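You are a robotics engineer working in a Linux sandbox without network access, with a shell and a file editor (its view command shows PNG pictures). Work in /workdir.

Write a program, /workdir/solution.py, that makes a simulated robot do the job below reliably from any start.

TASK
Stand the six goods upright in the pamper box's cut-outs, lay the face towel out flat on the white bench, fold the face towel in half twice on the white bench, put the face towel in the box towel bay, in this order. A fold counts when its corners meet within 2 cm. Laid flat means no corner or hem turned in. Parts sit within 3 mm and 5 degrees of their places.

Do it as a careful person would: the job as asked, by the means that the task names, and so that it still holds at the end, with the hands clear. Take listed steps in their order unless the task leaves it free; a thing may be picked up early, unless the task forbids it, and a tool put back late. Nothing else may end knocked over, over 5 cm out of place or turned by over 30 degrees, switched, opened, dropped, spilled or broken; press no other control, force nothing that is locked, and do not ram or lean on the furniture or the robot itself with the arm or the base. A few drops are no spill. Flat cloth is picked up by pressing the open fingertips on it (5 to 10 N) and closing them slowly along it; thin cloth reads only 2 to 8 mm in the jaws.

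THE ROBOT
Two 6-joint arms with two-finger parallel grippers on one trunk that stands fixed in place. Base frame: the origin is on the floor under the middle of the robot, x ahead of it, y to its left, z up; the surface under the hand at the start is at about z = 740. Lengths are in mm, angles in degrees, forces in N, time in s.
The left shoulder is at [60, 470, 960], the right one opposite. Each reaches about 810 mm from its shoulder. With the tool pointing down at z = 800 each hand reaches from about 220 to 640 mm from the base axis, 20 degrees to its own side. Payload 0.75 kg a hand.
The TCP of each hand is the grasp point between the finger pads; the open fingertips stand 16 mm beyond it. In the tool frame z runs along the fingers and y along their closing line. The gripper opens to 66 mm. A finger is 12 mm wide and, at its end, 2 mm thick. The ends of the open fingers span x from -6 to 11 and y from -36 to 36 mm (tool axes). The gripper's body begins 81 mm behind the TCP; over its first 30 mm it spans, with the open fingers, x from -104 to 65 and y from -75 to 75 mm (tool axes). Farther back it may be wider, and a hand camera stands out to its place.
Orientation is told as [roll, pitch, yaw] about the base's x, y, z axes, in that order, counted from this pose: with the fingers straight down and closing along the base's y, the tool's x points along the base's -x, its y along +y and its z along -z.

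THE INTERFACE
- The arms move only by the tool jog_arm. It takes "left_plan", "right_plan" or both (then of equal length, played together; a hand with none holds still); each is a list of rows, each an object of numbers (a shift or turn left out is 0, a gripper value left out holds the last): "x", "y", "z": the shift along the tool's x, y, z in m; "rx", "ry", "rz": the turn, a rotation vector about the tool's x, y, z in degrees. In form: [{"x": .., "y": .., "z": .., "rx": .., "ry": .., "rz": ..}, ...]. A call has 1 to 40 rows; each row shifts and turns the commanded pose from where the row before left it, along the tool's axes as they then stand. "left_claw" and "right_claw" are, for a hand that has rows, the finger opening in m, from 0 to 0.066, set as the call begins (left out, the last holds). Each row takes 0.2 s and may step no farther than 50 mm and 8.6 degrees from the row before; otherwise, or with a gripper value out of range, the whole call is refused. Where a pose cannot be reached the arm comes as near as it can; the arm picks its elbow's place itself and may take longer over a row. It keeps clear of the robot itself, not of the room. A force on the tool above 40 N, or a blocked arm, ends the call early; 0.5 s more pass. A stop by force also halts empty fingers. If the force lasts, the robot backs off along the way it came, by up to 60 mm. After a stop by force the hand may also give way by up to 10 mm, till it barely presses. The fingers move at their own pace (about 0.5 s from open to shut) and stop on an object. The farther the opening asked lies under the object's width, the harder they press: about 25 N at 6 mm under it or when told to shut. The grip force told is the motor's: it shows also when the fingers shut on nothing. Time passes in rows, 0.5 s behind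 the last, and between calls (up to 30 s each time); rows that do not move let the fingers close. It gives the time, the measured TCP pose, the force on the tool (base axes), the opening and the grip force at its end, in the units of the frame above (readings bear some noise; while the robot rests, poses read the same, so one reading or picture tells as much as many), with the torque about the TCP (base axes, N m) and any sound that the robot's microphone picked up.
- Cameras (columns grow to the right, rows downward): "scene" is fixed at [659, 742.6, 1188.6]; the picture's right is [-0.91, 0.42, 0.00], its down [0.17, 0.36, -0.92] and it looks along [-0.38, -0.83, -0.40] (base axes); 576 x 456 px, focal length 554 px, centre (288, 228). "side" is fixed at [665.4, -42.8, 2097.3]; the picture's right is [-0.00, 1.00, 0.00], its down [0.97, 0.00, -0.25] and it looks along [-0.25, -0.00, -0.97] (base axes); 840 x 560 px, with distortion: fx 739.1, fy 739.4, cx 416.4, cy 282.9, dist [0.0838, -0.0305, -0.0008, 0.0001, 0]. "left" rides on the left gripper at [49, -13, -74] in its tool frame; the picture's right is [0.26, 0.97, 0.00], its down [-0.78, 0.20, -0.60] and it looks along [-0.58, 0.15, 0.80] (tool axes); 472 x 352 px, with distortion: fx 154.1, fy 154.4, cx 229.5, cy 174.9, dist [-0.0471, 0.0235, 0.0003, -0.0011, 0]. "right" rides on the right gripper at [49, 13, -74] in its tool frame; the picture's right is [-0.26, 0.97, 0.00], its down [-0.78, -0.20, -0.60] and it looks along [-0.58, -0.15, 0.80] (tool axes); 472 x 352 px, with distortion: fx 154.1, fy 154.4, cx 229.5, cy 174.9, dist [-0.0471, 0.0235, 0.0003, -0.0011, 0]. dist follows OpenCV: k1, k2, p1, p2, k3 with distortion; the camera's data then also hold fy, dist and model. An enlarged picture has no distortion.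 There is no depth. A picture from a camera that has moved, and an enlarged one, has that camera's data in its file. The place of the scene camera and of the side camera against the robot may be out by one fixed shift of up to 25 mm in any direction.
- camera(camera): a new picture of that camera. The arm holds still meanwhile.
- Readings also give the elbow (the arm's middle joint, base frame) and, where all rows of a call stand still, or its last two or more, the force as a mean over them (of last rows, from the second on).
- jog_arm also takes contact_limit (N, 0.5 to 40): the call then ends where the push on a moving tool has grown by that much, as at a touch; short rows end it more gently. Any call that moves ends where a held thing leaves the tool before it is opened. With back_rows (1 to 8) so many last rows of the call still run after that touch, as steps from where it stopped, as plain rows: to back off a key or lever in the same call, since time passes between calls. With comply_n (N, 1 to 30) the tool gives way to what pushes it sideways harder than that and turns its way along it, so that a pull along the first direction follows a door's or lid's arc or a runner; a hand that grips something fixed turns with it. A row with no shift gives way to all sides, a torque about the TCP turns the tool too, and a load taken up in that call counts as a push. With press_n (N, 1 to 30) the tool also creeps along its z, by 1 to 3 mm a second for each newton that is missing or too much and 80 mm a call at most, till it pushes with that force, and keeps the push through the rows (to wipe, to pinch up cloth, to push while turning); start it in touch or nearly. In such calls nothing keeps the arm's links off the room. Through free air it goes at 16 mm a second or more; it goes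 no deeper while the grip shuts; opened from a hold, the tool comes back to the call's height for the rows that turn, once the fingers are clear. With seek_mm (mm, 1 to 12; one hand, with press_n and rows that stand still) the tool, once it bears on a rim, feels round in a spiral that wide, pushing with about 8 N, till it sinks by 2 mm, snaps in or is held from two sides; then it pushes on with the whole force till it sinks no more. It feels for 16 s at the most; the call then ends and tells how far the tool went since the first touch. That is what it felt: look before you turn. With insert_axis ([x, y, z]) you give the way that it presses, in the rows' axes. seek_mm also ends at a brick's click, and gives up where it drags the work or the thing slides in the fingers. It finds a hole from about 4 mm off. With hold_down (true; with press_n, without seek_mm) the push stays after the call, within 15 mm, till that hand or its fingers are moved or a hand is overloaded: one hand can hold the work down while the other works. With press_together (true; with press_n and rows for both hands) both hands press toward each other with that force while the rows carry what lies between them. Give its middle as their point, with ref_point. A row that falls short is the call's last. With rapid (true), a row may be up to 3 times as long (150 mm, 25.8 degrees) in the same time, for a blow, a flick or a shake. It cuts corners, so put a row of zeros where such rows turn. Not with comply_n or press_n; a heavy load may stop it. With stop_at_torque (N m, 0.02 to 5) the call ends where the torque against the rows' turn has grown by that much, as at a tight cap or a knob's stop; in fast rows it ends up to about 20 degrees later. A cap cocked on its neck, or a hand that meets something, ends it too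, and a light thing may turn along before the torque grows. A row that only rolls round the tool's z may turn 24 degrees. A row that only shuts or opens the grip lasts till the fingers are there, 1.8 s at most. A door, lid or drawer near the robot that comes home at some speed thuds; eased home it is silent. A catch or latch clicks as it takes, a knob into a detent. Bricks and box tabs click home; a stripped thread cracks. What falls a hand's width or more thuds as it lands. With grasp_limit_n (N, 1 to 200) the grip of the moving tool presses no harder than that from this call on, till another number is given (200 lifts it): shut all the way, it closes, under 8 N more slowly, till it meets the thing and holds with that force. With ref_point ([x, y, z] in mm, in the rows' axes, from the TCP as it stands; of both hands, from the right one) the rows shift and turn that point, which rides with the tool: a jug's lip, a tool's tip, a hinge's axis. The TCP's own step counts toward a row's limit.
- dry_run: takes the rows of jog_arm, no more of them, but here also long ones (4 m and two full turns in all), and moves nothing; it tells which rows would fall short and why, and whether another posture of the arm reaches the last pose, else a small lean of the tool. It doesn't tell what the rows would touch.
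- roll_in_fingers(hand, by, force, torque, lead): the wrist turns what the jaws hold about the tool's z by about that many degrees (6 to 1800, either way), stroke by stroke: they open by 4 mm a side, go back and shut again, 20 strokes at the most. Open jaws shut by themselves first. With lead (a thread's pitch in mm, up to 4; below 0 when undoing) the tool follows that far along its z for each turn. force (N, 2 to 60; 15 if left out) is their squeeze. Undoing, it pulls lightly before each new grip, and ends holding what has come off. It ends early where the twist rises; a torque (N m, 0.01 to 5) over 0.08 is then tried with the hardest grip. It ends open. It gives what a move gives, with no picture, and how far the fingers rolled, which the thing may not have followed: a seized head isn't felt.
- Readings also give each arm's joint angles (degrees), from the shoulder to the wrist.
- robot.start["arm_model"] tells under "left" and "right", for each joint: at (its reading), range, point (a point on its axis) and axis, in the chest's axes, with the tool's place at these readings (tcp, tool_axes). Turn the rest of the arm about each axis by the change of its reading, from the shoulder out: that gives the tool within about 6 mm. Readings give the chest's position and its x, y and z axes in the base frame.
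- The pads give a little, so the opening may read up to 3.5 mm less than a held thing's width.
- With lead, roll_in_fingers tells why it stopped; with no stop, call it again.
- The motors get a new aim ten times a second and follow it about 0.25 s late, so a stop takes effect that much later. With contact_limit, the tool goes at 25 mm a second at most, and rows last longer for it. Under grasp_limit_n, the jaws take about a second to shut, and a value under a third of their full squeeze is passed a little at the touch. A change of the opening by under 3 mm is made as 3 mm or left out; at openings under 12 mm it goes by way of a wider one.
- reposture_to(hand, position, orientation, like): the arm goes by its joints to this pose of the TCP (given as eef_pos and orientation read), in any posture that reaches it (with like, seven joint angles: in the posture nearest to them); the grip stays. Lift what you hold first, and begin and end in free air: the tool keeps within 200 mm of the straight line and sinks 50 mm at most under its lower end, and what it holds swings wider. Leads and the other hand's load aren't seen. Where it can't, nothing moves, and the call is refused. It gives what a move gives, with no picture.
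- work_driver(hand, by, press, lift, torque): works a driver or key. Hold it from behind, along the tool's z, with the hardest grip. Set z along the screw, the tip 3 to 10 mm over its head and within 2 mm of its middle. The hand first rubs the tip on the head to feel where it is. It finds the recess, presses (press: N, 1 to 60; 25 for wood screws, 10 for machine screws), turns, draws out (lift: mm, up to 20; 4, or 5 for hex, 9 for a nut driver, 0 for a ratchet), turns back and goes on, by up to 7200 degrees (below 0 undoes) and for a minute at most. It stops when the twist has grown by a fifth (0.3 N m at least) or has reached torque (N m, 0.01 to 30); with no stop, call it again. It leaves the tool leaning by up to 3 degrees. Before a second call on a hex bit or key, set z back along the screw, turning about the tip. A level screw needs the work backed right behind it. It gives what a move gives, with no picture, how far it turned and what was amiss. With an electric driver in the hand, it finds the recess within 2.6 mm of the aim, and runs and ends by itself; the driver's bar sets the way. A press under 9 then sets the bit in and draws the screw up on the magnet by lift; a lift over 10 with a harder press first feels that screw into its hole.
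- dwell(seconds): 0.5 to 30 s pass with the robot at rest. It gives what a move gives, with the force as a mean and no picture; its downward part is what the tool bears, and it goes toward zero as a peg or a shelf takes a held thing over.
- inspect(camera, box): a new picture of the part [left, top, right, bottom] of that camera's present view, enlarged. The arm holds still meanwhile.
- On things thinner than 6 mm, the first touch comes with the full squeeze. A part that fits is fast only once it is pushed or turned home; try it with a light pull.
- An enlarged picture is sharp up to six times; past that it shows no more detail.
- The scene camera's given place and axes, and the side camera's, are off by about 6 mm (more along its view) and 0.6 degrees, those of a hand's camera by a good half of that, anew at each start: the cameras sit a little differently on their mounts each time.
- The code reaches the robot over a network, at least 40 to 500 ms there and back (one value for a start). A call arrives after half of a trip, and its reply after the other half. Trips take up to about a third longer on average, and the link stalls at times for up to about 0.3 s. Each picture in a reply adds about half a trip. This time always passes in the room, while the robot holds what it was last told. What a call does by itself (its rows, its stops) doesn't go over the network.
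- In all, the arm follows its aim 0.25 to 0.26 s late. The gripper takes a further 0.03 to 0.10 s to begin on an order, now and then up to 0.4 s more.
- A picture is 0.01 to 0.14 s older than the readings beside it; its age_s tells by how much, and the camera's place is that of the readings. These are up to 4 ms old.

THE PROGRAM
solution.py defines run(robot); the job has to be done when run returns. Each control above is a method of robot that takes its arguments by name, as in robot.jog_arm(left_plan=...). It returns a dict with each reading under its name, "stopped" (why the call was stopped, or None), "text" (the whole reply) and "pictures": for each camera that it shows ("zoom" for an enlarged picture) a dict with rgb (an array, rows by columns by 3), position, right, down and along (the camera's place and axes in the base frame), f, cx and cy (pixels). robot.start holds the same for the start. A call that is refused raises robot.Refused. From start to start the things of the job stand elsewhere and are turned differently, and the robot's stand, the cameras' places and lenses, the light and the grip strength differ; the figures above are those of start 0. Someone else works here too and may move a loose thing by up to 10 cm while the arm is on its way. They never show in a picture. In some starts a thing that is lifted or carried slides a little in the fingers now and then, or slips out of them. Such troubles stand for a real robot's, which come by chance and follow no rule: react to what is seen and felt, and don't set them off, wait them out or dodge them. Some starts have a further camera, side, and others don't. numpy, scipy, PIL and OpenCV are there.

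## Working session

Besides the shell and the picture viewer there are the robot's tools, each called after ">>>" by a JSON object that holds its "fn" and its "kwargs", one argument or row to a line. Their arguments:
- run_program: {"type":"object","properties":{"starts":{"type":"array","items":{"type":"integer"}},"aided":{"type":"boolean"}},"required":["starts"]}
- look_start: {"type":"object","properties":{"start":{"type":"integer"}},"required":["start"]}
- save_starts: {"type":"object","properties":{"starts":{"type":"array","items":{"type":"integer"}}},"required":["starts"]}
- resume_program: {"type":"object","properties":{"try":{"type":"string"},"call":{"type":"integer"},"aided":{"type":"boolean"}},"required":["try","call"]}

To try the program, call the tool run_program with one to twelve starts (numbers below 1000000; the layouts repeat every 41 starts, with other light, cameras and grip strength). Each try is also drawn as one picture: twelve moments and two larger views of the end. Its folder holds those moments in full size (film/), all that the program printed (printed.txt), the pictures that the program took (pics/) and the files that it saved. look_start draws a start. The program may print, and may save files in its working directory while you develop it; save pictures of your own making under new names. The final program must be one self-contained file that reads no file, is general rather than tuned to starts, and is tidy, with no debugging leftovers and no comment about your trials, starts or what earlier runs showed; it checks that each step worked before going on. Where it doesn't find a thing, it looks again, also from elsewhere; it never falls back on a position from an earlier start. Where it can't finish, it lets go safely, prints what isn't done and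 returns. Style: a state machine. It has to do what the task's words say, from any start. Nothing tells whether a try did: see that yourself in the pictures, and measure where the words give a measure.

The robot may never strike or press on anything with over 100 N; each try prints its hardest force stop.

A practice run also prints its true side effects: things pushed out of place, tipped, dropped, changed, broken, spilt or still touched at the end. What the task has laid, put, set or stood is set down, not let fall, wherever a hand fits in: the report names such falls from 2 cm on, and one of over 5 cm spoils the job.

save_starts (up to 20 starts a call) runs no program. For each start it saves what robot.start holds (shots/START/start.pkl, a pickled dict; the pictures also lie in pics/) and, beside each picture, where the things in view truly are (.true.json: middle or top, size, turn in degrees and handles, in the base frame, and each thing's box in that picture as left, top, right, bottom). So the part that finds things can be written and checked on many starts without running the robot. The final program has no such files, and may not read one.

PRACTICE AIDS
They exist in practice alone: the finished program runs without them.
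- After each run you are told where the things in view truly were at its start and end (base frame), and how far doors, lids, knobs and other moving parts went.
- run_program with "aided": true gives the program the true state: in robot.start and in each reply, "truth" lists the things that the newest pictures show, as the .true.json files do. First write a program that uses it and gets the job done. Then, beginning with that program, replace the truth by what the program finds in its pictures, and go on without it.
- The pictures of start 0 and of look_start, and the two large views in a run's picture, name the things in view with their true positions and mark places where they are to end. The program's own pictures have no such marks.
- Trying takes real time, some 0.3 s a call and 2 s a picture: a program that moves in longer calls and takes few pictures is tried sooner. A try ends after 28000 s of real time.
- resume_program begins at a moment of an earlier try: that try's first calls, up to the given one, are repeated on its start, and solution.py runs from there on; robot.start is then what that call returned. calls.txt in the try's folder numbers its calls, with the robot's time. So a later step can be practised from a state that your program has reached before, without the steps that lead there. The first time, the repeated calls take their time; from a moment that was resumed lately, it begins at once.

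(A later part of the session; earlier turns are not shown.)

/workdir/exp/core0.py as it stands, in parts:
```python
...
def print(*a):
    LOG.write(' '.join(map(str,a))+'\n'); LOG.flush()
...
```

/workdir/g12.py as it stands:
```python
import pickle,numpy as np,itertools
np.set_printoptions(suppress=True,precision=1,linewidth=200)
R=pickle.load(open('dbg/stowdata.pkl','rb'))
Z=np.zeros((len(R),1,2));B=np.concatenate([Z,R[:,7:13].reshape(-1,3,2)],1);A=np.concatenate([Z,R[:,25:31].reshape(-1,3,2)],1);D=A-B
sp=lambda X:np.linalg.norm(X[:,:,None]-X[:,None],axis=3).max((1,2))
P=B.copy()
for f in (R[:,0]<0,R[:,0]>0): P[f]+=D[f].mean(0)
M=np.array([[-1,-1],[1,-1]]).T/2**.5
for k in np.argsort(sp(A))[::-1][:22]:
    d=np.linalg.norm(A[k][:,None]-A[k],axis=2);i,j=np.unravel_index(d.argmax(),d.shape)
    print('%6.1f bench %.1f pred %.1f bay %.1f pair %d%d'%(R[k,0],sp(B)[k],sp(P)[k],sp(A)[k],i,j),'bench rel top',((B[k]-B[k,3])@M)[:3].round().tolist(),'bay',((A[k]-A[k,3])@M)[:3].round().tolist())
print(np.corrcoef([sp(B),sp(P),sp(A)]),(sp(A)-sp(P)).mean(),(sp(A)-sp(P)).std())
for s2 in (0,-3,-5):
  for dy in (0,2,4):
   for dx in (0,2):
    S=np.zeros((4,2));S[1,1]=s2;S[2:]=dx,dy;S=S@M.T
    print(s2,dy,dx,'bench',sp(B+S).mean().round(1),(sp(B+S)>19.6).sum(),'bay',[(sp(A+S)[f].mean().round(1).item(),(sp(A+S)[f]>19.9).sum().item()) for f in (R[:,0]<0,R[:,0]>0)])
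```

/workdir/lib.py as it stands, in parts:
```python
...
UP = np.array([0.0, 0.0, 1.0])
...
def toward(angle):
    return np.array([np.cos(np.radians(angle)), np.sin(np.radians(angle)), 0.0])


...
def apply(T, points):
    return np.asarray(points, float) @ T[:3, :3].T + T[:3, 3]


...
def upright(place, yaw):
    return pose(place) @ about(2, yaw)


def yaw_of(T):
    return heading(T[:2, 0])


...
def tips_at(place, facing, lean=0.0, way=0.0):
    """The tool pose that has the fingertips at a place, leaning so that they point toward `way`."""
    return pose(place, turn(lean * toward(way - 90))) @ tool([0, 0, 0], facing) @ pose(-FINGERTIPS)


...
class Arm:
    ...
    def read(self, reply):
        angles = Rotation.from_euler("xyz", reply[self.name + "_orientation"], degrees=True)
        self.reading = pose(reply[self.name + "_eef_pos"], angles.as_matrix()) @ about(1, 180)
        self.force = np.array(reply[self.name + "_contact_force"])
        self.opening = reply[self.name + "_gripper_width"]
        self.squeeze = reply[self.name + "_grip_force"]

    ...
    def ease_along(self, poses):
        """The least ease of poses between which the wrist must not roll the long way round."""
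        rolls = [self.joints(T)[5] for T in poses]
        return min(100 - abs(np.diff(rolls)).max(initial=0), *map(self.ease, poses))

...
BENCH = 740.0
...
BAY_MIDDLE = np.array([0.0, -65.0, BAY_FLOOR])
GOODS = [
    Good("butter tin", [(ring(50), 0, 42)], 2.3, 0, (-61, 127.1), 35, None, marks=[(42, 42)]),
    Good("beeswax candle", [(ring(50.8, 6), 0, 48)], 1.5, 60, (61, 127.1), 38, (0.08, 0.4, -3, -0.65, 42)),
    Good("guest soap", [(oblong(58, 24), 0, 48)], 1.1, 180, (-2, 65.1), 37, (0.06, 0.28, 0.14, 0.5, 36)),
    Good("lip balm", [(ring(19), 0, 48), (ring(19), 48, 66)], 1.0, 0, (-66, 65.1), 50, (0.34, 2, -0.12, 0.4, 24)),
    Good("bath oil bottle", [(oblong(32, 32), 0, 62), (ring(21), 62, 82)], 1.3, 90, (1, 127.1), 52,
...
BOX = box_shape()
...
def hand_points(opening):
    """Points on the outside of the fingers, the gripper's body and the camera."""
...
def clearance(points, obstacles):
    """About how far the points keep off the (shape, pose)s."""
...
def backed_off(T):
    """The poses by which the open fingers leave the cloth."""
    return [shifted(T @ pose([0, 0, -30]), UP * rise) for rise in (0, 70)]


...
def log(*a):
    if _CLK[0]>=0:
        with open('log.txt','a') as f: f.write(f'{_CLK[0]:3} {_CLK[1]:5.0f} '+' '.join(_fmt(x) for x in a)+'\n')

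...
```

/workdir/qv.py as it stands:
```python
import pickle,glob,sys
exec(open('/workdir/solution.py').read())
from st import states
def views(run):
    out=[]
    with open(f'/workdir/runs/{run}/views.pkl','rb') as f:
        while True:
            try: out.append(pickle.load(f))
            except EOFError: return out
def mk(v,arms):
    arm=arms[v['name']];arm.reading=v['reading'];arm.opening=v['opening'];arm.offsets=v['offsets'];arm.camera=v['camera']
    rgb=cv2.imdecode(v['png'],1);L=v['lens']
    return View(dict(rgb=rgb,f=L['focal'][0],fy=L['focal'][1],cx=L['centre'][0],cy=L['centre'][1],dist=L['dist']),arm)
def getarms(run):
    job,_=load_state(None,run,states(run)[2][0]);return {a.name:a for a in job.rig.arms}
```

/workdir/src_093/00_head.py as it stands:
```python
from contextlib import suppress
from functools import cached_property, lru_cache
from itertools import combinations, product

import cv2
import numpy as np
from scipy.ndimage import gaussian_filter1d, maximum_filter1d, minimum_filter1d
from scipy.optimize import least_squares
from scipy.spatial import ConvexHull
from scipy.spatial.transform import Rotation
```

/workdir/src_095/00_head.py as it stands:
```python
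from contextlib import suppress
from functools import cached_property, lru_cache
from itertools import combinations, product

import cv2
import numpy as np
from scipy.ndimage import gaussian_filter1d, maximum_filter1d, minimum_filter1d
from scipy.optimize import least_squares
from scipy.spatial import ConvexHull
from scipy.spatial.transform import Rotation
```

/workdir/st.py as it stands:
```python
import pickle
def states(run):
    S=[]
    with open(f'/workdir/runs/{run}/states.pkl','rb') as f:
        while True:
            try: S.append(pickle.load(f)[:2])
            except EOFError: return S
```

```bash
cd /workdir && sed -n 150,218p src/40_find.py && cat src/50_rig.py | head -110
```

```text
    return float(np.clip(sample(mask, lid).mean() - sample(mask, round_it).mean(), 0, 0.15))


def in_fingers(good, held, view):
    """A held good's pose in the tool's frame; it may have slid down from `held`."""
    middle = pose(UP * good.grip)
    shape, spread = Moved(good, inverse(middle)), (2, 2, 2, 2, 2, 2 * bool(good.period))
    starts = [shifted(view.hand @ held @ middle, -UP * drop) for drop in range(0, 17, 4)]
    fits = [fit(shape, start, [view], spread, (8, 5, 3, 2, 2)) for start in starts]
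    T = fits[np.argmax([share - 0.015 * k for k, (_, share, _) in enumerate(fits)])][0]
    return inverse(view.hand) @ fit(shape, T, [view], spread, (3, 2, 2))[0] @ inverse(middle)


def good_mask(good, view):
    """Where the picture has the good's colour or, on the tin, the print of its lid."""
    bright, red, blue = cv2.split(view.colours)
    if good.tint:
        return np.float32((red > good.tint[0]) & (red < good.tint[1]) & (blue > good.tint[2]) & (blue < good.tint[3]))
    size = 2 * int(view.lens.focal[0] / 55) + 1
    paper = cv2.morphologyEx(bright, cv2.MORPH_CLOSE, np.ones((size, size)))
    return np.float32((paper - bright > 0.15) & (paper > -0.45) & (abs(red) < 0.09) & (abs(blue) < 0.09))


def lying_poses(good, middle):
    """The ways in which a good may lie on its side with its middle over a point."""
    sides = (90, 0) if good.period == 180 else (90,)
    for side in sides:
        centre = middle + UP * good.width(side - 90) / 2
        for yaw in range(0, 360, 12):
            yield upright(centre, yaw) @ about(1, 90) @ about(2, -side) @ pose([0, 0, -good.height / 2])


def floor_at(box, place):
    """The point under a place on the bench, the bay's floor or the insert."""
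    x, y, _ = apply(inverse(box), at_height(place, BENCH))
    return at_height(place, BENCH + (abs(x) < 96 and abs(y) < 161) * (INSERT_TOP if y > 31 else BAY_FLOOR))


def find_good(good, views, box, others, in_box=False):
    """A good anywhere on the bench outside the box, or else in the box: (pose or None, how well it shows)."""
    chart = Chart((140, -760), (950, 760), 4)
    height = good.tint[4] if good.tint else good.height
    votes, seen = np.zeros((2, *chart.spots.shape[:2]), np.float32)
    for view in views:
        mask, shown = chart.paint(view, good_mask(good, view), BENCH + height, others[1:])
        votes += mask * shown
        seen += shown
    local = apply(inverse(box), level(chart.spots.reshape(-1, 2), 0)).reshape(*seen.shape, 3)
    votes *= ((abs(local[..., 0]) < 104) & (abs(local[..., 1]) < 169)) == in_box
    votes /= np.maximum(seen, 1)
    around = cv2.blur(votes, (21, 21)) * 441 - cv2.blur(votes, (13, 13)) * 169
    votes = cv2.GaussianBlur(votes, (0, 0), min(good.radius, 20) / 8) - (0 if good.tint else around / 60)
    best = (None, 0.45 if good.tint else 0.33)
    for _ in range(3):
        peak = np.unravel_index(votes.argmax(), votes.shape)
        if votes[peak] < 0.06 or best[1] > 0.6:
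            break
        middle = floor_at(box, chart.spots[peak])
        votes[np.linalg.norm(chart.spots - middle[:2], axis=-1) < 35] = 0
        showing = [view for view in views if view.unhidden(middle[None] + UP * height, margin=4)[0]]
        showing = sorted(showing, key=lambda view: np.linalg.norm(view.eye[:3, 3] - middle) / view.lens.focal[0])[:3]
        found = settle(good, [upright(middle, yaw) for yaw in range(0, good.period or 1, 10)], showing, 18, others)
        if good.tint and found[1] < 0.7:
            lying, share = settle(good, list(lying_poses(good, middle)), showing, 18, others)
            found = max(found, (lying, share - 0.08), key=lambda result: result[1])
        best = max(best, found, key=lambda result: result[1])
        if not good.tint and best[0] is not None:
            break
    return best

# ------------------------------------------------------------------ moving and looking


class Rig:
    """The robot's controls, in true poses."""

    def __init__(self, robot):
        self.robot = robot
        self.left, self.right = self.arms = [Arm(name, robot.start) for name in ("left", "right")]

    def take(self, reply):
        for arm in self.arms:
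            arm.read(reply)
        return reply

    def play(self, paths, claws=None, **options):
        """Send {arm: aims}, all equally many."""
        aims = {arm: [arm.aim] for arm in paths}
        for step in zip(*paths.values()):
            parts = max(rows_for(aims[arm][-1], aim, 49, 8.4) for arm, aim in zip(paths, step))
            for arm, aim in zip(paths, step):
                aims[arm] += [blend(aims[arm][-1], aim, (k + 1) / parts) for k in range(parts)]
        for begin in range(0, len(aims[arm]) - 1, 40):
            call = {arm.name + "_claw": float(np.clip(width, 0, 66)) / 1000 for arm, width in (claws or {}).items()}
            for arm in paths:
                part = aims[arm][begin:begin + 41]
                call[arm.name + "_plan"] = [row(*pair) for pair in zip(part, part[1:])]
                arm.aim = part[-1]
            reply = self.take(self.robot.jog_arm(**call, **options))
            if reply["stopped"] or "out of reach" in reply["text"]:
                for arm in paths:
                    arm.halt()
                raise Stopped(reply["stopped"] or "a pose is out of reach")

    def move(self, routes, speed=30.0, claws=None, press=0.0, **options):
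        """Take each arm of {arm: true poses} along straight lines through its poses, leg by leg together.

        The speed is in mm a row. With `press` the shoulder leads downward by so many degrees more.
        """
        paths = {arm: [] for arm in routes}
        for ends in zip(*routes.values()):
            legs = {arm: arm.leg(arm.goal, end) for arm, end in zip(routes, ends)}
            count = max(rows_for(way(s), way(s + 0.2), speed / 5, 1.0) for way in legs.values() for s in (0, 0.4, 0.8))
            steps = np.arange(1, count + 1) / count
            for arm, way in legs.items():
                paths[arm] += [arm.command(way(s), press) for s in steps - 0.08 * np.sin(2 * np.pi * steps)]
        self.play(paths, claws, **options)

    def travel(self, targets, height, speed=30.0, claws=None):
        """Go to {arm: true pose}, and sideways only at this height or above it."""
        routes = {}
        for arm, T in targets.items():
            routes[arm] = [shifted(end, UP * max(0.0, height - end[2, 3])) for end in (arm.goal, T)] + [T]
            arm.trim = np.zeros(6)
        self.move(routes, speed, claws)

    def shift(self, arm, by, speed=20.0, **options):
        self.move({arm: [shifted(arm.goal, by)]}, speed, **options)

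    def grip(self, claws, **options):
        self.play({arm: [arm.aim] * 3 for arm in claws}, claws, **options)

    def correct(self, arms, tolerance, tries=2):
        """Work off what the soft joints leave between the goals and where the tools are."""
        for _ in range(tries):
            astray = [arm for arm in arms if np.linalg.norm(arm.goal[:3, 3] - arm.now[:3, 3]) > tolerance]
            if not astray:
                return
            for arm in astray:
                arm.learn()
            self.play({arm: [arm.command(arm.goal)] for arm in astray})

    def resync(self, *arms):
        """Tell the arms, which are in free air, their aims anew."""
        for arm in arms:
            arm.halt()
            angles = Rotation.from_matrix((arm.aim @ about(1, -180))[:3, :3]).as_euler("xyz", degrees=True)
            self.take(self.robot.reposture_to(hand=arm.name, position=arm.aim[:3, 3].tolist(), orientation=angles.tolist()))

    def look(self, arm, at=None):
        """A picture of the hand's camera, enlarged round the points `at` if given."""
        if at is None:
            picture = self.robot.camera(camera=arm.name)["pictures"][arm.name]
        else:
            pixels = arm.lens.project(apply(inverse(arm.now @ arm.camera), at))
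            size = arm.lens.size
            half = size * np.clip((np.ptp(pixels, axis=0) / size).max(), 0.2, 1) / 2
            middle = np.clip((pixels.min(0) + pixels.max(0)) / 2, half, size - half)
            box = [int(round(edge)) for edge in (*(middle - half), *(middle + half))]
            picture = self.robot.inspect(camera=arm.name, box=box)["pictures"]["zoom"]
        arm.reading = told_pose(picture) @ inverse(arm.camera_as_told)
        return View(picture, arm)


def rows_for(A, B, shift, angle):
    """How many rows lead from A to B if each may shift and turn so far."""
    sizes = np.linalg.norm(difference(A, B).reshape(2, 3), axis=1)
    return max(1, int(np.ceil((sizes / [shift, angle]).max())))
```

```bash
cd /workdir && python3 - < g12.py 2>&1 | cut -c1-250; grep -n "^FOLD_AIMS\|\"aims\"\|aims" src_095/00_head.py src_095/80_towel.py | head; python3 - <<'P'
import glob,re,json
ys={}
for d in sorted(glob.glob('runs/0[6-9]*')):
    try: L=open(d+'/log.txt').read()
    except: continue
    s=int(d.split('start')[1])
    for l in L.splitlines():
        w=l.split()
        if len(w)>8 and w[2]=='slid' and w[3]=='to':
            ys.setdefault(s%41,[]).append((s,round(float(w[8])))) ;break
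print(len(ys))
for k in sorted(ys): print(k,sorted(set(ys[k])))
P
```

```text
  79.6 bench 16.1 pred 23.9 bay 23.4 pair 13 bench rel top [[6.0, -3.0], [9.0, 12.0], [15.0, -3.0]] bay [[3.0, 6.0], [12.0, 20.0], [16.0, 5.0]]
  97.0 bench 12.6 pred 18.0 bay 23.3 pair 13 bench rel top [[7.0, -3.0], [12.0, 3.0], [11.0, -3.0]] bay [[4.0, 12.0], [15.0, 18.0], [10.0, 4.0]]
  97.4 bench 23.0 pred 21.4 bay 21.6 pair 23 bench rel top [[15.0, 1.0], [15.0, 3.0], [23.0, -4.0]] bay [[11.0, 10.0], [17.0, 11.0], [22.0, 2.0]]
  70.3 bench 16.1 pred 20.3 bay 21.5 pair 13 bench rel top [[10.0, -4.0], [16.0, 2.0], [13.0, -6.0]] bay [[-1.0, 14.0], [13.0, 17.0], [10.0, 4.0]]
  91.5 bench 18.0 pred 19.9 bay 20.5 pair 13 bench rel top [[13.0, -2.0], [16.0, 2.0], [18.0, -3.0]] bay [[9.0, 12.0], [15.0, 14.0], [14.0, 5.0]]
 -86.1 bench 15.3 pred 16.5 bay 20.2 pair 13 bench rel top [[9.0, -0.0], [14.0, 5.0], [11.0, -0.0]] bay [[5.0, 6.0], [17.0, 11.0], [10.0, 5.0]]
  84.7 bench 13.0 pred 17.1 bay 20.1 pair 13 bench rel top [[7.0, -6.0], [13.0, 1.0], [12.0, -5.0]] bay [[-0.0, 9.0], [16.0, 12.0], [12.0, 3.0]]
  98.5 bench 17.1 pred 21.9 bay 20.0 pair 13 bench rel top [[8.0, -5.0], [17.0, 4.0], [17.0, 0.0]] bay [[2.0, 4.0], [17.0, 11.0], [15.0, 3.0]]
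 -74.7 bench 17.0 pred 17.0 bay 19.7 pair 02 bench rel top [[1.0, -14.0], [9.0, -10.0], [13.0, -11.0]] bay [[-7.0, -6.0], [8.0, -2.0], [12.0, -4.0]]
  98.5 bench 18.6 pred 20.5 bay 19.1 pair 13 bench rel top [[9.0, -10.0], [18.0, -2.0], [15.0, -9.0]] bay [[2.0, 5.0], [15.0, 12.0], [10.0, 1.0]]
  97.8 bench 15.6 pred 20.7 bay 19.1 pair 13 bench rel top [[11.0, 2.0], [13.0, 6.0], [15.0, -2.0]] bay [[5.0, 9.0], [13.0, 14.0], [14.0, 1.0]]
 -85.8 bench 19.0 pred 22.1 bay 18.7 pair 02 bench rel top [[-2.0, -8.0], [6.0, -3.0], [15.0, 1.0]] bay [[-7.0, -2.0], [4.0, 2.0], [11.0, 2.0]]
 -66.2 bench 19.2 pred 17.9 bay 18.4 pair 13 bench rel top [[15.0, -4.0], [18.0, 3.0], [19.0, -3.0]] bay [[6.0, 3.0], [17.0, 6.0], [17.0, 2.0]]
  97.4 bench 19.9 pred 15.5 bay 18.0 pair 13 bench rel top [[6.0, -15.0], [15.0, -10.0], [15.0, -14.0]] bay [[7.0, 1.0], [18.0, 2.0], [15.0, -3.0]]
 -75.5 bench 15.2 pred 15.5 bay 18.0 pair 13 bench rel top [[10.0, -3.0], [15.0, 3.0], [14.0, -5.0]] bay [[3.0, 12.0], [13.0, 13.0], [14.0, 4.0]]
 -87.6 bench 16.1 pred 17.5 bay 18.0 pair 01 bench rel top [[-2.0, -11.0], [10.0, -3.0], [10.0, -13.0]] bay [[-12.0, -2.0], [5.0, 3.0], [5.0, -4.0]]
 -89.6 bench 19.2 pred 18.2 bay 18.0 pair 02 bench rel top [[3.0, -9.0], [13.0, -5.0], [17.0, -10.0]] bay [[-9.0, 3.0], [7.0, 5.0], [9.0, 3.0]]
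 -91.0 bench 19.2 pred 17.6 bay 17.9 pair 23 bench rel top [[12.0, -9.0], [15.0, -1.0], [19.0, 1.0]] bay [[4.0, 4.0], [12.0, 8.0], [16.0, 8.0]]
 -78.0 bench 16.2 pred 16.3 bay 17.8 pair 02 bench rel top [[3.0, -16.0], [10.0, -9.0], [13.0, -5.0]] bay [[-4.0, -7.0], [8.0, -1.0], [10.0, 3.0]]
  79.0 bench 19.2 pred 21.2 bay 17.5 pair 02 bench rel top [[-3.0, -12.0], [7.0, -7.0], [15.0, -4.0]] bay [[-3.0, -3.0], [8.0, -2.0], [14.0, 2.0]]
 -86.5 bench 17.2 pred 19.1 bay 17.3 pair 02 bench rel top [[4.0, -3.0], [15.0, 8.0], [16.0, -6.0]] bay [[-8.0, 6.0], [7.0, 14.0], [8.0, 1.0]]
  80.6 bench 17.2 pred 15.2 bay 17.0 pair 02 bench rel top [[8.0, -10.0], [15.0, -9.0], [16.0, -5.0]] bay [[-2.0, -1.0], [14.0, -3.0], [15.0, 3.0]]
[[1.  0.4 0.2]
 [0.4 1.  0.7]
 [0.2 0.7 1. ]] -0.1389905886880548 2.041177168913403
0 0 0 bench 16.9 4 bay [(15.9, 1), (18.7, 7)]
0 0 2 bench 16.9 6 bay [(17.0, 3), (18.5, 4)]
0 2 0 bench 17.1 6 bay [(16.0, 1), (18.2, 3)]
0 2 2 bench 17.1 6 bay [(17.0, 4), (18.1, 4)]
0 4 0 bench 17.6 7 bay [(16.3, 3), (17.9, 3)]
0 4 2 bench 17.5 7 bay [(17.3, 4), (17.8, 4)]
-3 0 0 bench 16.9 4 bay [(15.7, 0), (17.7, 3)]
-3 0 2 bench 16.9 6 bay [(16.9, 3), (17.6, 1)]
-3 2 0 bench 17.4 8 bay [(15.9, 1), (17.4, 1)]
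-3 2 2 bench 17.2 6 bay [(17.0, 4), (17.3, 2)]
-3 4 0 bench 18.1 9 bay [(16.3, 4), (17.3, 1)]
-3 4 2 bench 17.8 8 bay [(17.3, 5), (17.2, 4)]
-5 0 0 bench 17.3 6 bay [(15.8, 0), (17.2, 1)]
-5 0 2 bench 17.0 6 bay [(16.9, 3), (17.1, 1)]
-5 2 0 bench 17.9 8 bay [(16.0, 2), (17.0, 1)]
-5 2 2 bench 17.5 7 bay [(17.0, 5), (17.0, 2)]
-5 4 0 bench 18.7 16 bay [(16.5, 4), (17.0, 1)]
-5 4 2 bench 18.2 14 bay [(17.4, 5), (17.2, 4)]
src_095/80_towel.py:159:            aims = {arm: [arm.command(opened(T, share), press - relief * (share > 0.5))] * 3 for arm, T in holds.items()}
src_095/80_towel.py:161:                self.rig.play(aims, dict.fromkeys(holds, opening * share))
41
0 [(0, -109), (0, -108), (41, -108), (82, -108)]
1 [(1, 87), (42, 87)]
2 [(2, 113), (43, 112)]
3 [(3, -86), (44, -86)]
4 [(4, -82), (45, -80)]
5 [(5, -87), (46, -88)]
6 [(6, -91), (47, -90)]
7 [(48, -90)]
8 [(49, -82)]
9 [(50, -76)]
10 [(51, 80)]
11 [(52, -116), (93, -116)]
12 [(53, 70)]
13 [(13, 85), (13, 86), (54, 85)]
14 [(55, -90), (96, -91)]
15 [(56, 92)]
16 [(57, -77)]
17 [(17, -91), (58, -93), (99, -90)]
18 [(18, -114), (59, -113), (100, -114)]
19 [(60, -96), (101, -96)]
20 [(61, -93), (102, -93)]
21 [(21, 98), (21, 99), (62, 98), (103, 98)]
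22 [(63, 80), (104, 80)]
23 [(23, -67), (64, -68), (105, -68)]
24 [(24, -94), (24, -93), (65, -94), (106, -94)]
25 [(66, 97), (107, 97)]
26 [(67, -80), (108, -81)]
27 [(68, -89), (109, -89)]
28 [(28, -77), (69, -77), (110, -76)]
29 [(29, -88), (29, -87), (70, -88), (111, -89)]
30 [(30, -76), (71, -76)]
31 [(31, -108), (72, -108)]
32 [(73, -91)]
33 [(33, 87), (33, 88), (74, 88)]
34 [(34, -93), (75, -93)]
35 [(35, 71), (76, 71)]
36 [(77, 108)]
37 [(37, -96), (37, -95), (78, -97)]
38 [(38, 102), (79, 101)]
39 [(39, 82), (80, 82)]
40 [(40, -107), (81, -108), (81, -107), (122, -106)]
```

```bash
cd /workdir && grep -h " slid " runs/097*/log.txt | cut -c1-150 | head -70; cat exp/log.py | head -60
```

```text
 55    96 slid [446.4 16.8 740.0 yaw -113.1 lean 0.0] [450.1 14.9 740.0 yaw -114.0 lean 0.0]
 58    99 slid to [450.3 13.6 740.0 yaw -114.2 lean 0.0]
 91   149 slid [406.4 -4.9 740.0 yaw -114.6 lean 0.0] [408.3 -7.3 740.0 yaw -114.9 lean 0.0]
 94   152 slid to [407.4 -9.5 740.0 yaw -114.6 lean 0.0]
263   408 slid [505.0 -410.0 740.0 yaw -116.0 lean 0.0] [501.4 -406.1 740.0 yaw -113.8 lean 0.0]
266   411 slid to [498.9 -405.9 740.0 yaw -112.4 lean 0.0]
1049  2283 slid [506.5 17.2 740.0 yaw -113.1 lean 0.0] [515.6 6.7 740.0 yaw -115.1 lean 0.0]
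1052  2286 slid to [517.0 6.8 740.0 yaw -115.9 lean 0.0]
180   292 slid [480.0 -410.0 740.0 yaw -98.5 lean 0.0] [477.1 -405.1 740.0 yaw -96.9 lean 0.0]
183   295 slid to [477.0 -401.3 740.0 yaw -96.2 lean 0.0]
995  2289 slid [406.2 -123.2 740.0 yaw -98.2 lean 0.0] [413.4 -129.4 740.0 yaw -100.1 lean 0.0]
998  2292 slid to [414.7 -129.1 740.0 yaw -100.8 lean 0.0]
 56   105 slid [385.6 -61.1 740.0 yaw -91.7 lean 0.0] [388.8 -63.8 740.0 yaw -92.7 lean 0.0]
 59   108 slid to [388.9 -65.9 740.0 yaw -92.9 lean 0.0]
178   280 slid [530.0 -410.0 740.0 yaw -93.4 lean 0.0] [524.1 -404.1 740.0 yaw -90.9 lean 0.0]
181   283 slid to [522.7 -404.0 740.0 yaw -89.8 lean 0.0]
366   709 slid [505.8 -61.6 740.0 yaw -91.9 lean 0.0] [513.4 -71.9 740.0 yaw -93.6 lean 0.0]
369   712 slid to [514.4 -71.0 740.0 yaw -94.2 lean 0.0]
410   858 slid [380.0 -410.0 740.0 yaw 99.3 lean 0.0] [380.2 -407.2 740.0 yaw 98.5 lean 0.0]
413   862 slid to [382.0 -407.9 740.0 yaw 97.8 lean 0.0]
650  1482 slid [501.4 -0.0 740.0 yaw 100.2 lean 0.0] [502.1 -4.6 740.0 yaw 100.6 lean 0.0]
653  1486 slid to [501.4 -5.1 740.0 yaw 101.3 lean 0.0]
141   229 slid [463.3 -60.3 740.0 yaw 81.3 lean 0.0] [465.9 -59.8 740.0 yaw 80.4 lean 0.0]
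144   232 slid to [467.1 -58.2 740.0 yaw 80.0 lean 0.0]
174   290 slid [380.0 -410.0 740.0 yaw 79.9 lean 0.0] [380.4 -407.6 740.0 yaw 80.1 lean 0.0]
177   293 slid to [381.3 -408.1 740.0 yaw 79.6 lean 0.0]
628  1419 slid [502.9 -21.6 740.0 yaw 81.2 lean 0.0] [502.8 -26.5 740.0 yaw 81.9 lean 0.0]
631  1422 slid to [501.9 -24.7 740.0 yaw 82.9 lean 0.0]
 51    94 slid [410.3 -65.2 740.0 yaw -66.8 lean 0.0] [412.3 -64.8 740.0 yaw -67.4 lean 0.0]
 54    97 slid to [412.4 -65.0 740.0 yaw -67.5 lean 0.0]
133   228 slid [429.4 -146.7 740.0 yaw -67.6 lean 0.0] [427.3 -143.3 740.0 yaw -66.5 lean 0.0]
136   231 slid to [427.3 -144.4 740.0 yaw -66.4 lean 0.0]
183   307 slid [430.0 -410.0 740.0 yaw -66.9 lean 0.0] [429.5 -407.7 740.0 yaw -66.4 lean 0.0]
186   310 slid to [429.3 -408.0 740.0 yaw -66.2 lean 0.0]
679  1530 slid [470.4 -25.2 740.0 yaw -66.9 lean 0.0] [474.9 -31.0 740.0 yaw -68.1 lean 0.0]
682  1533 slid to [476.3 -31.1 740.0 yaw -68.6 lean 0.0]
 51    90 slid [379.5 -102.6 740.0 yaw -94.1 lean 0.0] [379.2 -102.4 740.0 yaw -93.7 lean 0.0]
 54    93 slid to [379.0 -101.0 740.0 yaw -93.6 lean 0.0]
992  1415 slid [530.0 -410.0 740.0 yaw -94.0 lean 0.0] [524.5 -405.6 740.0 yaw -92.1 lean 0.0]
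995  1418 slid to [522.6 -407.1 740.0 yaw -91.2 lean 0.0]
1457  2468 slid [399.2 -1.9 740.0 yaw -94.1 lean 0.0] [404.6 -8.8 740.0 yaw -96.0 lean 0.0]
1460  2471 slid to [406.2 -9.0 740.0 yaw -96.6 lean 0.0]
199   342 slid [380.0 -410.0 740.0 yaw 98.7 lean 0.0] [381.0 -409.2 740.0 yaw 98.0 lean 0.0]
202   345 slid to [383.2 -408.8 740.0 yaw 97.0 lean 0.0]
439   945 slid [423.1 48.7 740.0 yaw 98.5 lean 0.0] [426.0 41.6 740.0 yaw 98.6 lean 0.0]
442   948 slid to [425.1 43.4 740.0 yaw 99.1 lean 0.0]
 56   103 slid [396.2 -60.2 740.0 yaw -81.5 lean 0.0] [396.0 -60.6 740.0 yaw -81.5 lean 0.0]
 59   106 slid to [395.9 -59.9 740.0 yaw -81.4 lean 0.0]
178   278 slid [455.0 -410.0 740.0 yaw -82.1 lean 0.0] [452.0 -407.6 740.0 yaw -80.5 lean 0.0]
181   282 slid to [450.1 -407.9 740.0 yaw -79.7 lean 0.0]
822  1780 slid [416.4 0.0 740.0 yaw -81.6 lean 0.0] [420.2 -6.5 740.0 yaw -82.7 lean 0.0]
825  1783 slid to [421.4 -6.5 740.0 yaw -83.2 lean 0.0]
 55   105 slid [383.0 -111.0 740.0 yaw -88.3 lean 0.0] [385.1 -109.9 740.0 yaw -88.9 lean 0.0]
 58   108 slid to [385.7 -111.3 740.0 yaw -89.0 lean 0.0]
177   292 slid [480.0 -410.0 740.0 yaw -88.5 lean 0.0] [474.8 -404.5 740.0 yaw -86.7 lean 0.0]
180   296 slid to [472.8 -405.4 740.0 yaw -85.8 lean 0.0]
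372   755 slid [482.9 -31.7 740.0 yaw -88.3 lean 0.0] [487.0 -39.8 740.0 yaw -89.7 lean 0.0]
375   758 slid to [488.1 -38.9 740.0 yaw -90.4 lean 0.0]
 51    88 slid [394.0 -114.7 740.0 yaw -77.5 lean 0.0] [393.1 -113.5 740.0 yaw -76.8 lean 0.0]
 54    91 slid to [392.6 -112.7 740.0 yaw -76.5 lean 0.0]
177   277 slid [455.0 -410.0 740.0 yaw -76.1 lean 0.0] [454.7 -405.4 740.0 yaw -74.7 lean 0.0]
180   281 slid to [454.3 -406.5 740.0 yaw -74.1 lean 0.0]
1084  2566 slid [393.2 -73.4 740.0 yaw -77.6 lean 0.0] [401.4 -78.1 740.0 yaw -79.5 lean 0.0]
1087  2570 slid to [402.6 -77.2 740.0 yaw -80.3 lean 0.0]
 71   124 slid [391.7 17.7 740.0 yaw -87.7 lean 0.0] [394.9 17.3 740.0 yaw -88.3 lean 0.0]
 74   127 slid to [395.8 16.1 740.0 yaw -88.6 lean 0.0]
110   188 slid [370.2 -47.1 740.0 yaw -88.5 lean 0.0] [370.9 -46.3 740.0 yaw -87.9 lean 0.0]
113   190 slid to [370.0 -50.6 740.0 yaw -87.4 lean 0.0]
223   349 slid [505.0 -410.0 740.0 yaw -88.8 lean 0.0] [501.4 -407.9 740.0 yaw -87.2 lean 0.0]
226   352 slid to [499.4 -410.1 740.0 yaw -86.1 lean 0.0]
import time as _t
_LOG=[]
def _fmt(a):
    if isinstance(a,np.ndarray) and a.shape==(4,4): return f'[{a[0,3]:.1f} {a[1,3]:.1f} {a[2,3]:.1f} yaw {yaw_of(a):.1f} lean {lean_of(a):.1f}]'
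    if isinstance(a,(np.ndarray,list,tuple)):
        try: return str(np.round(np.array(a,float),2).tolist()).replace(',','')
        except Exception: return str(a)
    return f'{a:.2f}' if isinstance(a,(float,np.floating)) else str(a)
_CLK=[0,0]
def log(*a):
    if _CLK[0]>=0:
        with open('log.txt','a') as f: f.write(f'{_CLK[0]:3} {_CLK[1]:5.0f} '+' '.join(_fmt(x) for x in a)+'\n')
```

```bash
cd /workdir && python3 - < g10.py 2>&1 | cut -c1-230; cat > h1.py <<'P'
exec(open('qv.py').read())
A=getarms('097_start101');arm=A['right']
def sr(arm, box, bite=46):
    middle, options = apply(box, BAY_MIDDLE), []
    goods = [(good, box @ good.seat) for good in GOODS]
    begin, end, hang = 79 + bite / 2, bite * 2 / 3 - 99, 220 - bite
    course = [(-0.07, 235 / hang, 0), (0, 1, 0), (0.286, 0.785, 0.3), (0.63, 0.506, 0.7), (0.88, 27 / hang, 1), (1, 14 / hang, 1)]
    for w, side, lean in product(np.array([45, 135]), (-90,), (36, 30, 24, 16)):
        way=w+yaw_of(box)
        places = [middle + (begin + gone * (end - begin)) * toward(way) + UP * (high * hang + lean / 2 * (tilt == 1)) for gone, high, tilt in course]
        route = [tips_at(place, way + side, lean * tilt, way) for place, (_, _, tilt) in zip(places, course)]
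        ease = arm.ease_along(route + backed_off(route[-1]))
        points = apply(route[-1], hand_points(28))
        room = min(clearance(points, [(BOX, box), *goods]) * 3, points[:, 0].min() - 205)
        options.append((min(ease, room, 4) * 10 + lean + min(ease, 15) / 2 - side / 45, w, lean, ease, room))
    return max(options, key=first)
for yaw in [*range(-120,-55,5),*range(60,121,10)]:
    print(yaw,' | '.join('%3d: %3d w%3d l%2d e%3d'%(x,*sr(arm,upright([x,-410,BENCH],yaw))[:4]) for x in range(380,581,40)))
P
python3 - < h1.py
```

```text
1 -1.4 ((-20, 8), (20, 18)) bench 0.7 1.8 bay -3.6 6.9 missed [20.2 23.4 23.3] false [18.4 16.1 18.4]
1 -1.4 ((-20, 8), (20, 18), (33, 10)) bench 1.6 1.7 bay -3.3 7.1 missed [20.2 23.4 23.3] false [18.4 16.1 18.4 16.3 15. ]
1 -1.4 ((-30, 8), (0, 18), (33, 10)) bench 1.9 2.2 bay -3.3 7.1 missed [20.2 23.4 23.3] false [17.8 15.2 15.8 18.4 16.1 18.4 16.3 15. ]
1 -1.4 ((-20, 8), (20, 18), (37, 10)) bench 2.5 3.5 bay -3.3 7.1 missed [20.2 23.4 23.3] false [18.4 15.7 16.1 16.1 18.4 16.3 15. ]
1 -1.7 ((-20, 8), (20, 18)) bench 0.7 1.8 bay -2.1 4.3 missed [20.2 23.4 23.3] false [18.4 16.1 18.4]
1 -1.7 ((-20, 8), (20, 18), (33, 10)) bench 1.6 1.7 bay -1.7 4.5 missed [20.2 23.4 23.3] false [18.4 16.1 18.4 16.3 15. ]
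1 -1.7 ((-30, 8), (0, 18), (33, 10)) bench 1.9 2.2 bay -1.4 4.2 missed [20.2 23.3] false [17.8 15.2 15.8 18.4 16.1 18.4 16.3 15. ]
1 -1.7 ((-20, 8), (20, 18), (37, 10)) bench 2.5 3.5 bay -1.6 4.5 missed [20.2 23.4 23.3] false [18.4 15.7 16.1 16.1 18.4 16.3 15. ]
9 -1.4 ((-20, 8), (20, 18)) bench 0.7 1.8 bay -2.3 4.2 missed [20.2 23.4 23.3] false [18.4 16.1 18.4]
9 -1.4 ((-20, 8), (20, 18), (33, 10)) bench 1.6 1.7 bay -2.0 4.3 missed [20.2 23.4 23.3] false [18.4 16.1 18.4 16.3 15. ]
9 -1.4 ((-30, 8), (0, 18), (33, 10)) bench 1.9 2.2 bay -1.9 4.2 missed [20.2 23.3] false [17.8 15.2 15.8 18.4 16.1 18.4 16.3 15. ]
9 -1.4 ((-20, 8), (20, 18), (37, 10)) bench 2.5 3.5 bay -1.9 4.2 missed [20.2 23.4 23.3] false [18.4 15.7 16.1 16.1 18.4 16.3 15. ]
9 -1.7 ((-20, 8), (20, 18)) bench 0.7 1.8 bay -2.1 4.3 missed [20.2 23.4 23.3] false [18.4 16.1 18.4]
9 -1.7 ((-20, 8), (20, 18), (33, 10)) bench 1.6 1.7 bay -1.7 4.5 missed [20.2 23.4 23.3] false [18.4 16.1 18.4 16.3 15. ]
9 -1.7 ((-30, 8), (0, 18), (33, 10)) bench 1.9 2.2 bay -1.4 4.2 missed [20.2 23.3] false [17.8 15.2 15.8 18.4 16.1 18.4 16.3 15. ]
9 -1.7 ((-20, 8), (20, 18), (37, 10)) bench 2.5 3.5 bay -1.6 4.5 missed [20.2 23.4 23.3] false [18.4 15.7 16.1 16.1 18.4 16.3 15. ]
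-120 380: -574 w135 l16 e-11 | 420: -173 w135 l16 e -8 | 460: -38 w135 l16 e -5 | 500:   1 w135 l16 e -1 | 540:  29 w135 l16 e  1 | 580: -341 w135 l30 e-35
-115 380: -608 w135 l16 e-11 | 420: -206 w135 l16 e -8 | 460: -34 w135 l16 e -4 | 500:   6 w135 l16 e -1 | 540:  48 w135 l16 e  2 | 580: -300 w135 l30 e-31
-110 380: -622 w135 l16 e -9 | 420: -221 w135 l16 e -6 | 460: -18 w135 l16 e -3 | 500:  19 w135 l16 e  0 | 540:  60 w135 l16 e  4 | 580: -248 w135 l36 e-27
-105 380: -618 w135 l16 e -6 | 420: -217 w135 l16 e -4 | 460:   7 w135 l24 e -1 | 500:  40 w135 l16 e  2 | 540:  60 w135 l16 e  5 | 580: -198 w135 l36 e-22
-100 380: -596 w135 l16 e -2 | 420: -195 w135 l16 e -1 | 460:  46 w135 l24 e  1 | 500:  74 w135 l30 e  5 | 540:  74 w135 l30 e  5 | 580: -146 w135 l36 e-17
-95 380: -556 w135 l16 e  0 | 420: -155 w135 l16 e  1 | 460:  76 w135 l30 e  9 | 500:  80 w135 l36 e  5 | 540:  82 w135 l36 e  9 | 580: -90 w135 l36 e-12
-90 380: -498 w135 l16 e  2 | 420: -97 w135 l16 e  4 | 460:  84 w135 l36 e 13 | 500:  85 w135 l36 e 16 | 540:  83 w135 l36 e 11 | 580:  -2 w135 l36 e -3
-85 380: -423 w135 l16 e  5 | 420: -22 w135 l16 e  7 | 460:  85 w135 l36 e 18 | 500:  85 w135 l36 e 20 | 540:  84 w135 l36 e 12 | 580:  41 w135 l36 e  0
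-80 380: -331 w135 l16 e  8 | 420:  63 w135 l16 e 10 | 460:  85 w135 l36 e 21 | 500:  85 w135 l36 e 21 | 540:  85 w135 l36 e 14 | 580:  72 w135 l36 e  3
-75 380: -223 w135 l16 e 11 | 420:  79 w135 l30 e 22 | 460:  85 w135 l36 e 25 | 500:  85 w135 l36 e 22 | 540:  85 w135 l36 e 15 | 580:  80 w135 l36 e  5
-70 380: -107 w135 l16 e 13 | 420:  85 w135 l36 e 27 | 460:  85 w135 l36 e 28 | 500:  85 w135 l36 e 23 | 540:  85 w135 l36 e 16 | 580:  81 w135 l36 e  7
-65 380:   0 w135 l16 e 16 | 420:  85 w135 l36 e 30 | 460:  85 w135 l36 e 29 | 500:  85 w135 l36 e 24 | 540:  85 w135 l36 e 18 | 580:  82 w135 l36 e  9
-60 380:  73 w135 l24 e 25 | 420:  85 w135 l36 e 33 | 460:  85 w135 l36 e 30 | 500:  85 w135 l36 e 25 | 540:  85 w135 l36 e 19 | 580:  83 w135 l36 e 11
60 380:  85 w 45 l36 e 26 | 420:  85 w 45 l36 e 21 | 460:  85 w 45 l36 e 14 | 500:  80 w 45 l36 e  4 | 540:  35 w 45 l16 e  1 | 580: -370 w 45 l16 e-37
70 380:  85 w 45 l36 e 22 | 420:  85 w 45 l36 e 16 | 460:  81 w 45 l36 e  7 | 500:  61 w 45 l16 e  7 | 540: -207 w 45 l16 e-21 | 580: -616 w 45 l16 e-60
80 380:  85 w 45 l36 e 18 | 420:  83 w 45 l36 e 10 | 460:  69 w 45 l24 e  7 | 500:  12 w 45 l16 e  0 | 540: -416 w 45 l16 e-41 | 580: -828 w 45 l16 e-80
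90 380:  85 w 45 l36 e 14 | 420:  76 w 45 l30 e  8 | 460:  62 w 45 l16 e  8 | 500: -176 w 45 l16 e-18 | 540: -589 w 45 l16 e-57 | 580: -1002 w 45 l16 e-97
100 380:  83 w135 l36 e 11 | 420:  74 w135 l30 e  5 | 460:  61 w135 l16 e  7 | 500: -211 w135 l16 e-21 | 540: -606 w135 l16 e-59 | 580: -1004 w135 l16 e-97
110 380:  84 w135 l36 e 13 | 420:  80 w135 l36 e  5 | 460:  68 w135 l24 e  4 | 500: -25 w135 l16 e -4 | 540: -443 w135 l16 e-43 | 580: -835 w135 l16 e-81
120 380:  78 w135 l36 e  3 | 420:  80 w135 l36 e  4 | 460:  74 w135 l30 e  4 | 500:  60 w135 l16 e  4 | 540: -242 w135 l16 e-24 | 580: -629 w135 l16 e-61
```

```bash
cd /workdir && grep -n "TROUBLE" runs/097_start108/log.txt | head -5; awk '/TROUBLE/{c++} c<2' runs/097_start108/log.txt | tail -24 | cut -c1-260; grep -h "out of reach" runs/097_start108/replies.txt | head -2 | cut -c1-900; grep -h " front " runs/09[57]*/log.txt | awk '{print $4}' | tr '\n' ' '; grep -c "out of reach" runs/09[4-7]*/log.txt | grep -v ":0"
```

```text
224:347   660 TROUBLE a pose is out of reach
234:367   707 TROUBLE a pose is out of reach
244:386   752 TROUBLE a pose is out of reach
254:405   798 TROUBLE a pose is out of reach
264:424   844 TROUBLE a pose is out of reach
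319   596 towel [482.06 17.78 740.0] 0.50 1.00 2
319   596 shape [146.6 303.63 144.82 298.38] [1.25 2.78 3.15 5.37] 1.01 [[410.71 -132.16] [557.32 -132.16] [551.72 171.42] [406.99 166.19]] | T [[540 166 756] [547 -123 759] [551 -137 744] [549 161 743]] open 0.52 top 759.0
319   596 == bring_half 
323   608 down ('right', '[-1.65 -0.09 -5.28]', '[2.5 2.6 3.9]')
331   615 touch 4.75 [-9.2 -7.7 12.7] 
332   620 dragged right 7 [6.42 -2.67 6.0] [-5.8 -13.9 6.6]  ERR(right,left) [11.0 6.0] [4.0 9.0]
333   622 == inspect_towel 
340   646 towel [412.8 31.29 740.0] 0.50 1.00 2
340   646 shape [147.02 311.49 148.86 288.04] [4.98 6.31 8.19 1.94] 1.02 [[259.51 79.67] [270.3 -66.95] [577.6 -16.07] [543.33 128.79]] | T [[567 -7 756] [279 -57 759] [268 -63 744] [563 -17 743]] open 0.51 top 759.0
340   646 == bring_half 
340   646 == fold 
343   656 corner left 3 [260.8 84.57 740.0] [1.28 4.9 0.0]
344   656 corner right 0 [272.4 -59.94 740.0] [2.1 7.01 0.0]
344   656 before 1 ERR(right,left) [-4.12 11.83] [-9.21 5.58]
347   660 TROUBLE a pose is out of reach
347   660 == recover 
351   665 == inspect_towel 
360   693 towel [413.6 31.02 740.0] 0.50 1.00 2
360   693 shape [148.09 311.21 148.56 287.09] [0.89 7.23 6.94 1.8] 1.02 [[260.67 79.78] [270.79 -67.96] [577.62 -15.92] [543.56 128.68]] | T [[567 -7 756] [279 -57 759] [268 -63 744] [563 -17 743]] open 0.51 top 759.0
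360   693 == bring_half 
360   693 == fold 
363   703 corner left 3 [260.62 84.83 740.0] [-0.05 5.05 0.0]
364   703 corner right 0 [272.56 -60.12 740.0] [1.77 7.84 0.0]
364   703 before 1 ERR(right,left) [-4.08 11.85] [-9.19 5.62]
left hand out of reach, approached as far as the arm can: row 1 (row 1: the arm would meet the robot's body; short by 8.0 mm and 0.0 degrees)
left hand out of reach, approached as far as the arm can: row 1 (row 1: the arm would meet the robot's body; short by 8.0 mm and 0.0 degrees)
298 224 224 216 218 248 220 220 222 216 214 218 222 222 218 216 240 220 224 220 224 218 210.54 222 runs/094_start69/log.txt:1
runs/097_start106/log.txt:1
runs/097_start108/log.txt:20
runs/097_start111/log.txt:1
```

```bash
cd /workdir && for d in runs/097_* runs/096*; do echo $d $(stat -c %y $d/solution.py | cut -c12-19) $(stat -c %y $d/log.txt | cut -c12-19) $(stat -c %y $d/calls.txt | cut -c12-19) $(tail -1 $d/log.txt | cut -c1-12) $(ls $d/pics | wc -l); done; ls -la --time-style=full-iso runs/097_start102 | head -20; ls -la --time-style=full-iso runs/097_start102/pics | sed -n '4p;100p;$p'; cat exp/hook.py | head -70
```

```text
runs/097_start100 20:00:42 20:54:22 00:00:00 1054 2291 = 478
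runs/097_start101 20:00:46 20:55:10 00:00:00 1000 2295 = 462
runs/097_start102 20:00:42 20:17:08 00:00:00 372 715 se 220
runs/097_start103 20:00:44 20:30:15 00:00:00 656 1489 se 450
runs/097_start104 20:01:48 20:33:22 00:00:00 634 1426 se 318
runs/097_start105 20:01:47 20:36:48 00:00:00 687 1539 se 342
runs/097_start106 20:01:48 20:54:10 00:00:00 1465 2477 s 736
runs/097_start107 20:00:48 20:21:30 00:00:00 447 955 se 254
runs/097_start108 20:00:47 20:33:29 00:00:00 830 1788 se 448
runs/097_start109 20:01:42 20:18:06 00:00:00 380 764 se 222
runs/097_start110 20:01:37 21:02:41 00:00:00 1089 2573 = 490
runs/097_start111 20:01:48 20:42:58 00:00:00 868 1833 se 420
runs/096_start82 19:52:30 19:59:11 00:00:00 244 404 se 62
total 21992
drwxr-xr-x   4 agent agent     4096 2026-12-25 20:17:54.990925923 +0000 .
drwxr-xr-x 270 agent agent    12288 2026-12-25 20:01:48.770890609 +0000 ..
-rw-r--r--   1 agent agent     7302 1970-01-01 00:00:00.000000000 +0000 calls.txt
drwxr-xr-x   2 agent agent     4096 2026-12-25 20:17:54.950925922 +0000 film
-rw-r--r--   1 agent agent  1019271 1970-01-01 00:00:00.000000000 +0000 film.png
-rw-r--r--   1 agent agent    17208 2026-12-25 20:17:08.238924214 +0000 log.txt
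drwxr-xr-x   2 agent agent    12288 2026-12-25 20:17:08.150545234 +0000 pics
-rw-r--r--   1 agent agent        0 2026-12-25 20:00:42.629258516 +0000 printed.txt
-rw-r--r--   1 agent agent   214876 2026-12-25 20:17:10.654924303 +0000 replies.txt
-rw-r--r--   1 agent agent   125101 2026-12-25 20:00:42.264053578 +0000 solution.py
-rw-r--r--   1 agent agent   718647 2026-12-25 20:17:07.718924195 +0000 states.pkl
-rw-r--r--   1 agent agent 20354916 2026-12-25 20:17:08.170924212 +0000 views.pkl
-rw-r--r-- 1 agent agent    273 1970-01-01 00:00:00.000000000 +0000 000_left.json
-rw-r--r-- 1 agent agent    194 1970-01-01 00:00:00.000000000 +0000 158_zoom.json
-rw-r--r-- 1 agent agent 195866 1970-01-01 00:00:00.000000000 +0000 417_right.png
import pickle as _pk, io as _io, os as _os
TRUTH={}
class Spy:
    def __init__(s,r): s.r=r;s.start=r.start;s.Refused=r.Refused;s.eat(r.start);_CLK[0]=0
    def eat(s,reply):
        _CLK[0]+=1;_CLK[1]=reply.get('clock',_CLK[1])
        for t in reply.get('truth') or []: TRUTH[t['name'].split()[-1]]=t
        if reply.get('stopped'): log('STOPPED',reply['stopped'])
        with open('replies.txt','a') as f: f.write(f"--{_CLK[0]} "+str(reply.get('text',''))[:1500]+'\n')
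        return reply
    def __getattr__(s,n): return lambda **k: s.eat(getattr(s.r,n)(**k))
_init=Rig.__init__
Rig.__init__=lambda self,robot:_init(self,Spy(robot))
_look=Rig.look
def _look2(self,arm,*a,**k):
    v=_look(self,arm,*a,**k)
    with open('views.pkl','ab') as f: _pk.dump(dict(call=_CLK[0],name=arm.name,reading=v.reading,opening=v.opening,offsets=arm.offsets,camera=arm.camera,lens=v.lens.__dict__,png=cv2.imencode('.png',v.rgb)[1],towel=TRUTH.get('towel')),f)
    return v
Rig.look=_look2
_KINDS=('Job','Rig','Arm','Lens','Grasp','View','Outline','Tip','Chart')
def _pack(o):
    if isinstance(o,Good): return ('#good',o.name)
    if isinstance(o,Spy): return None
    if type(o).__name__=='Arm': return ('#arm',o.name)
    if type(o).__name__ in _KINDS: return ('#obj',type(o).__name__,_pack(o.__dict__))
    if isinstance(o,dict): return ('#dict',[(_pack(k),_pack(v)) for k,v in o.items()])
    if isinstance(o,(list,set,tuple)): return ('#'+type(o).__name__,[_pack(v) for v in o])
    if callable(o): return ('#method',o.__name__)
    return o
def _unpack(o,arms):
    if not isinstance(o,tuple): return o
    k=o[0]
    if k=='#good': return [g for g in GOODS if g.name==o[1]][0]
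    if k=='#arm': return arms[o[1]]
    if k=='#method': return ('#m',o[1])
    if k=='#obj':
        x=object.__new__(globals()[o[1]]);x.__dict__.update(_unpack(o[2],arms));return x
    if k=='#dict': return {_unpack(a,arms):_unpack(b,arms) for a,b in o[1]}
    return {'#list':list,'#set':set,'#tuple':tuple}[k](_unpack(v,arms) for v in o[1])
def save_state(job,name):
    with open('states.pkl','ab') as f: _pk.dump((_CLK[0],name,{a.name:_pack(a.__dict__) for a in job.rig.arms},_pack(job)),f)
def load_state(robot,run,call):
    with open(f'/workdir/runs/{run}/states.pkl','rb') as f:
        found=None
        while True:
            try: s=_pk.load(f)
            except EOFError: break
            if s[0]==call and found is None: found=s
    arms={n:object.__new__(Arm) for n in found[2]}
    for n,a in arms.items(): a.__dict__.update(_unpack(found[2][n],arms))
    job=_unpack(found[3],arms)
    for k,v in list(job.__dict__.items()):
        if isinstance(v,tuple) and v[:1]==('#m',): setattr(job,k,getattr(job,v[1]))
    if robot is not None: job.rig.robot=Spy(robot);_CLK[0]=call
    return job,found[1]
PAR={}
_JOB=[None];_SN={};SNAP=[('scene',)]
def _tw():
    t=TRUTH.get('towel')
    return f"| T {_fmt(t['own_corners']).replace('.0','')} open {t.get('lies_open')} top {t.get('top_z')}" if t else ''
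def _err(way):
    t=TRUTH.get('towel')
    if not t: return ''
    c=np.array(t['own_corners']);way=unit(way);d=np.linalg.norm((c[:,None]-c)[...,:2],axis=2);M=np.array([way,np.cross(UP,way)]).T
    if d.max()>150:
        out=[]
        for i in range(4):
            j=np.argsort(d[i])[1]
            if (c[i,2],i)<(c[j,2],j): out.append(((c[i]@M)[1],_fmt((c[j]-c[i])@M)))
        return 'ERR(right,left) '+' '.join(o[1] for o in sorted(out))
```

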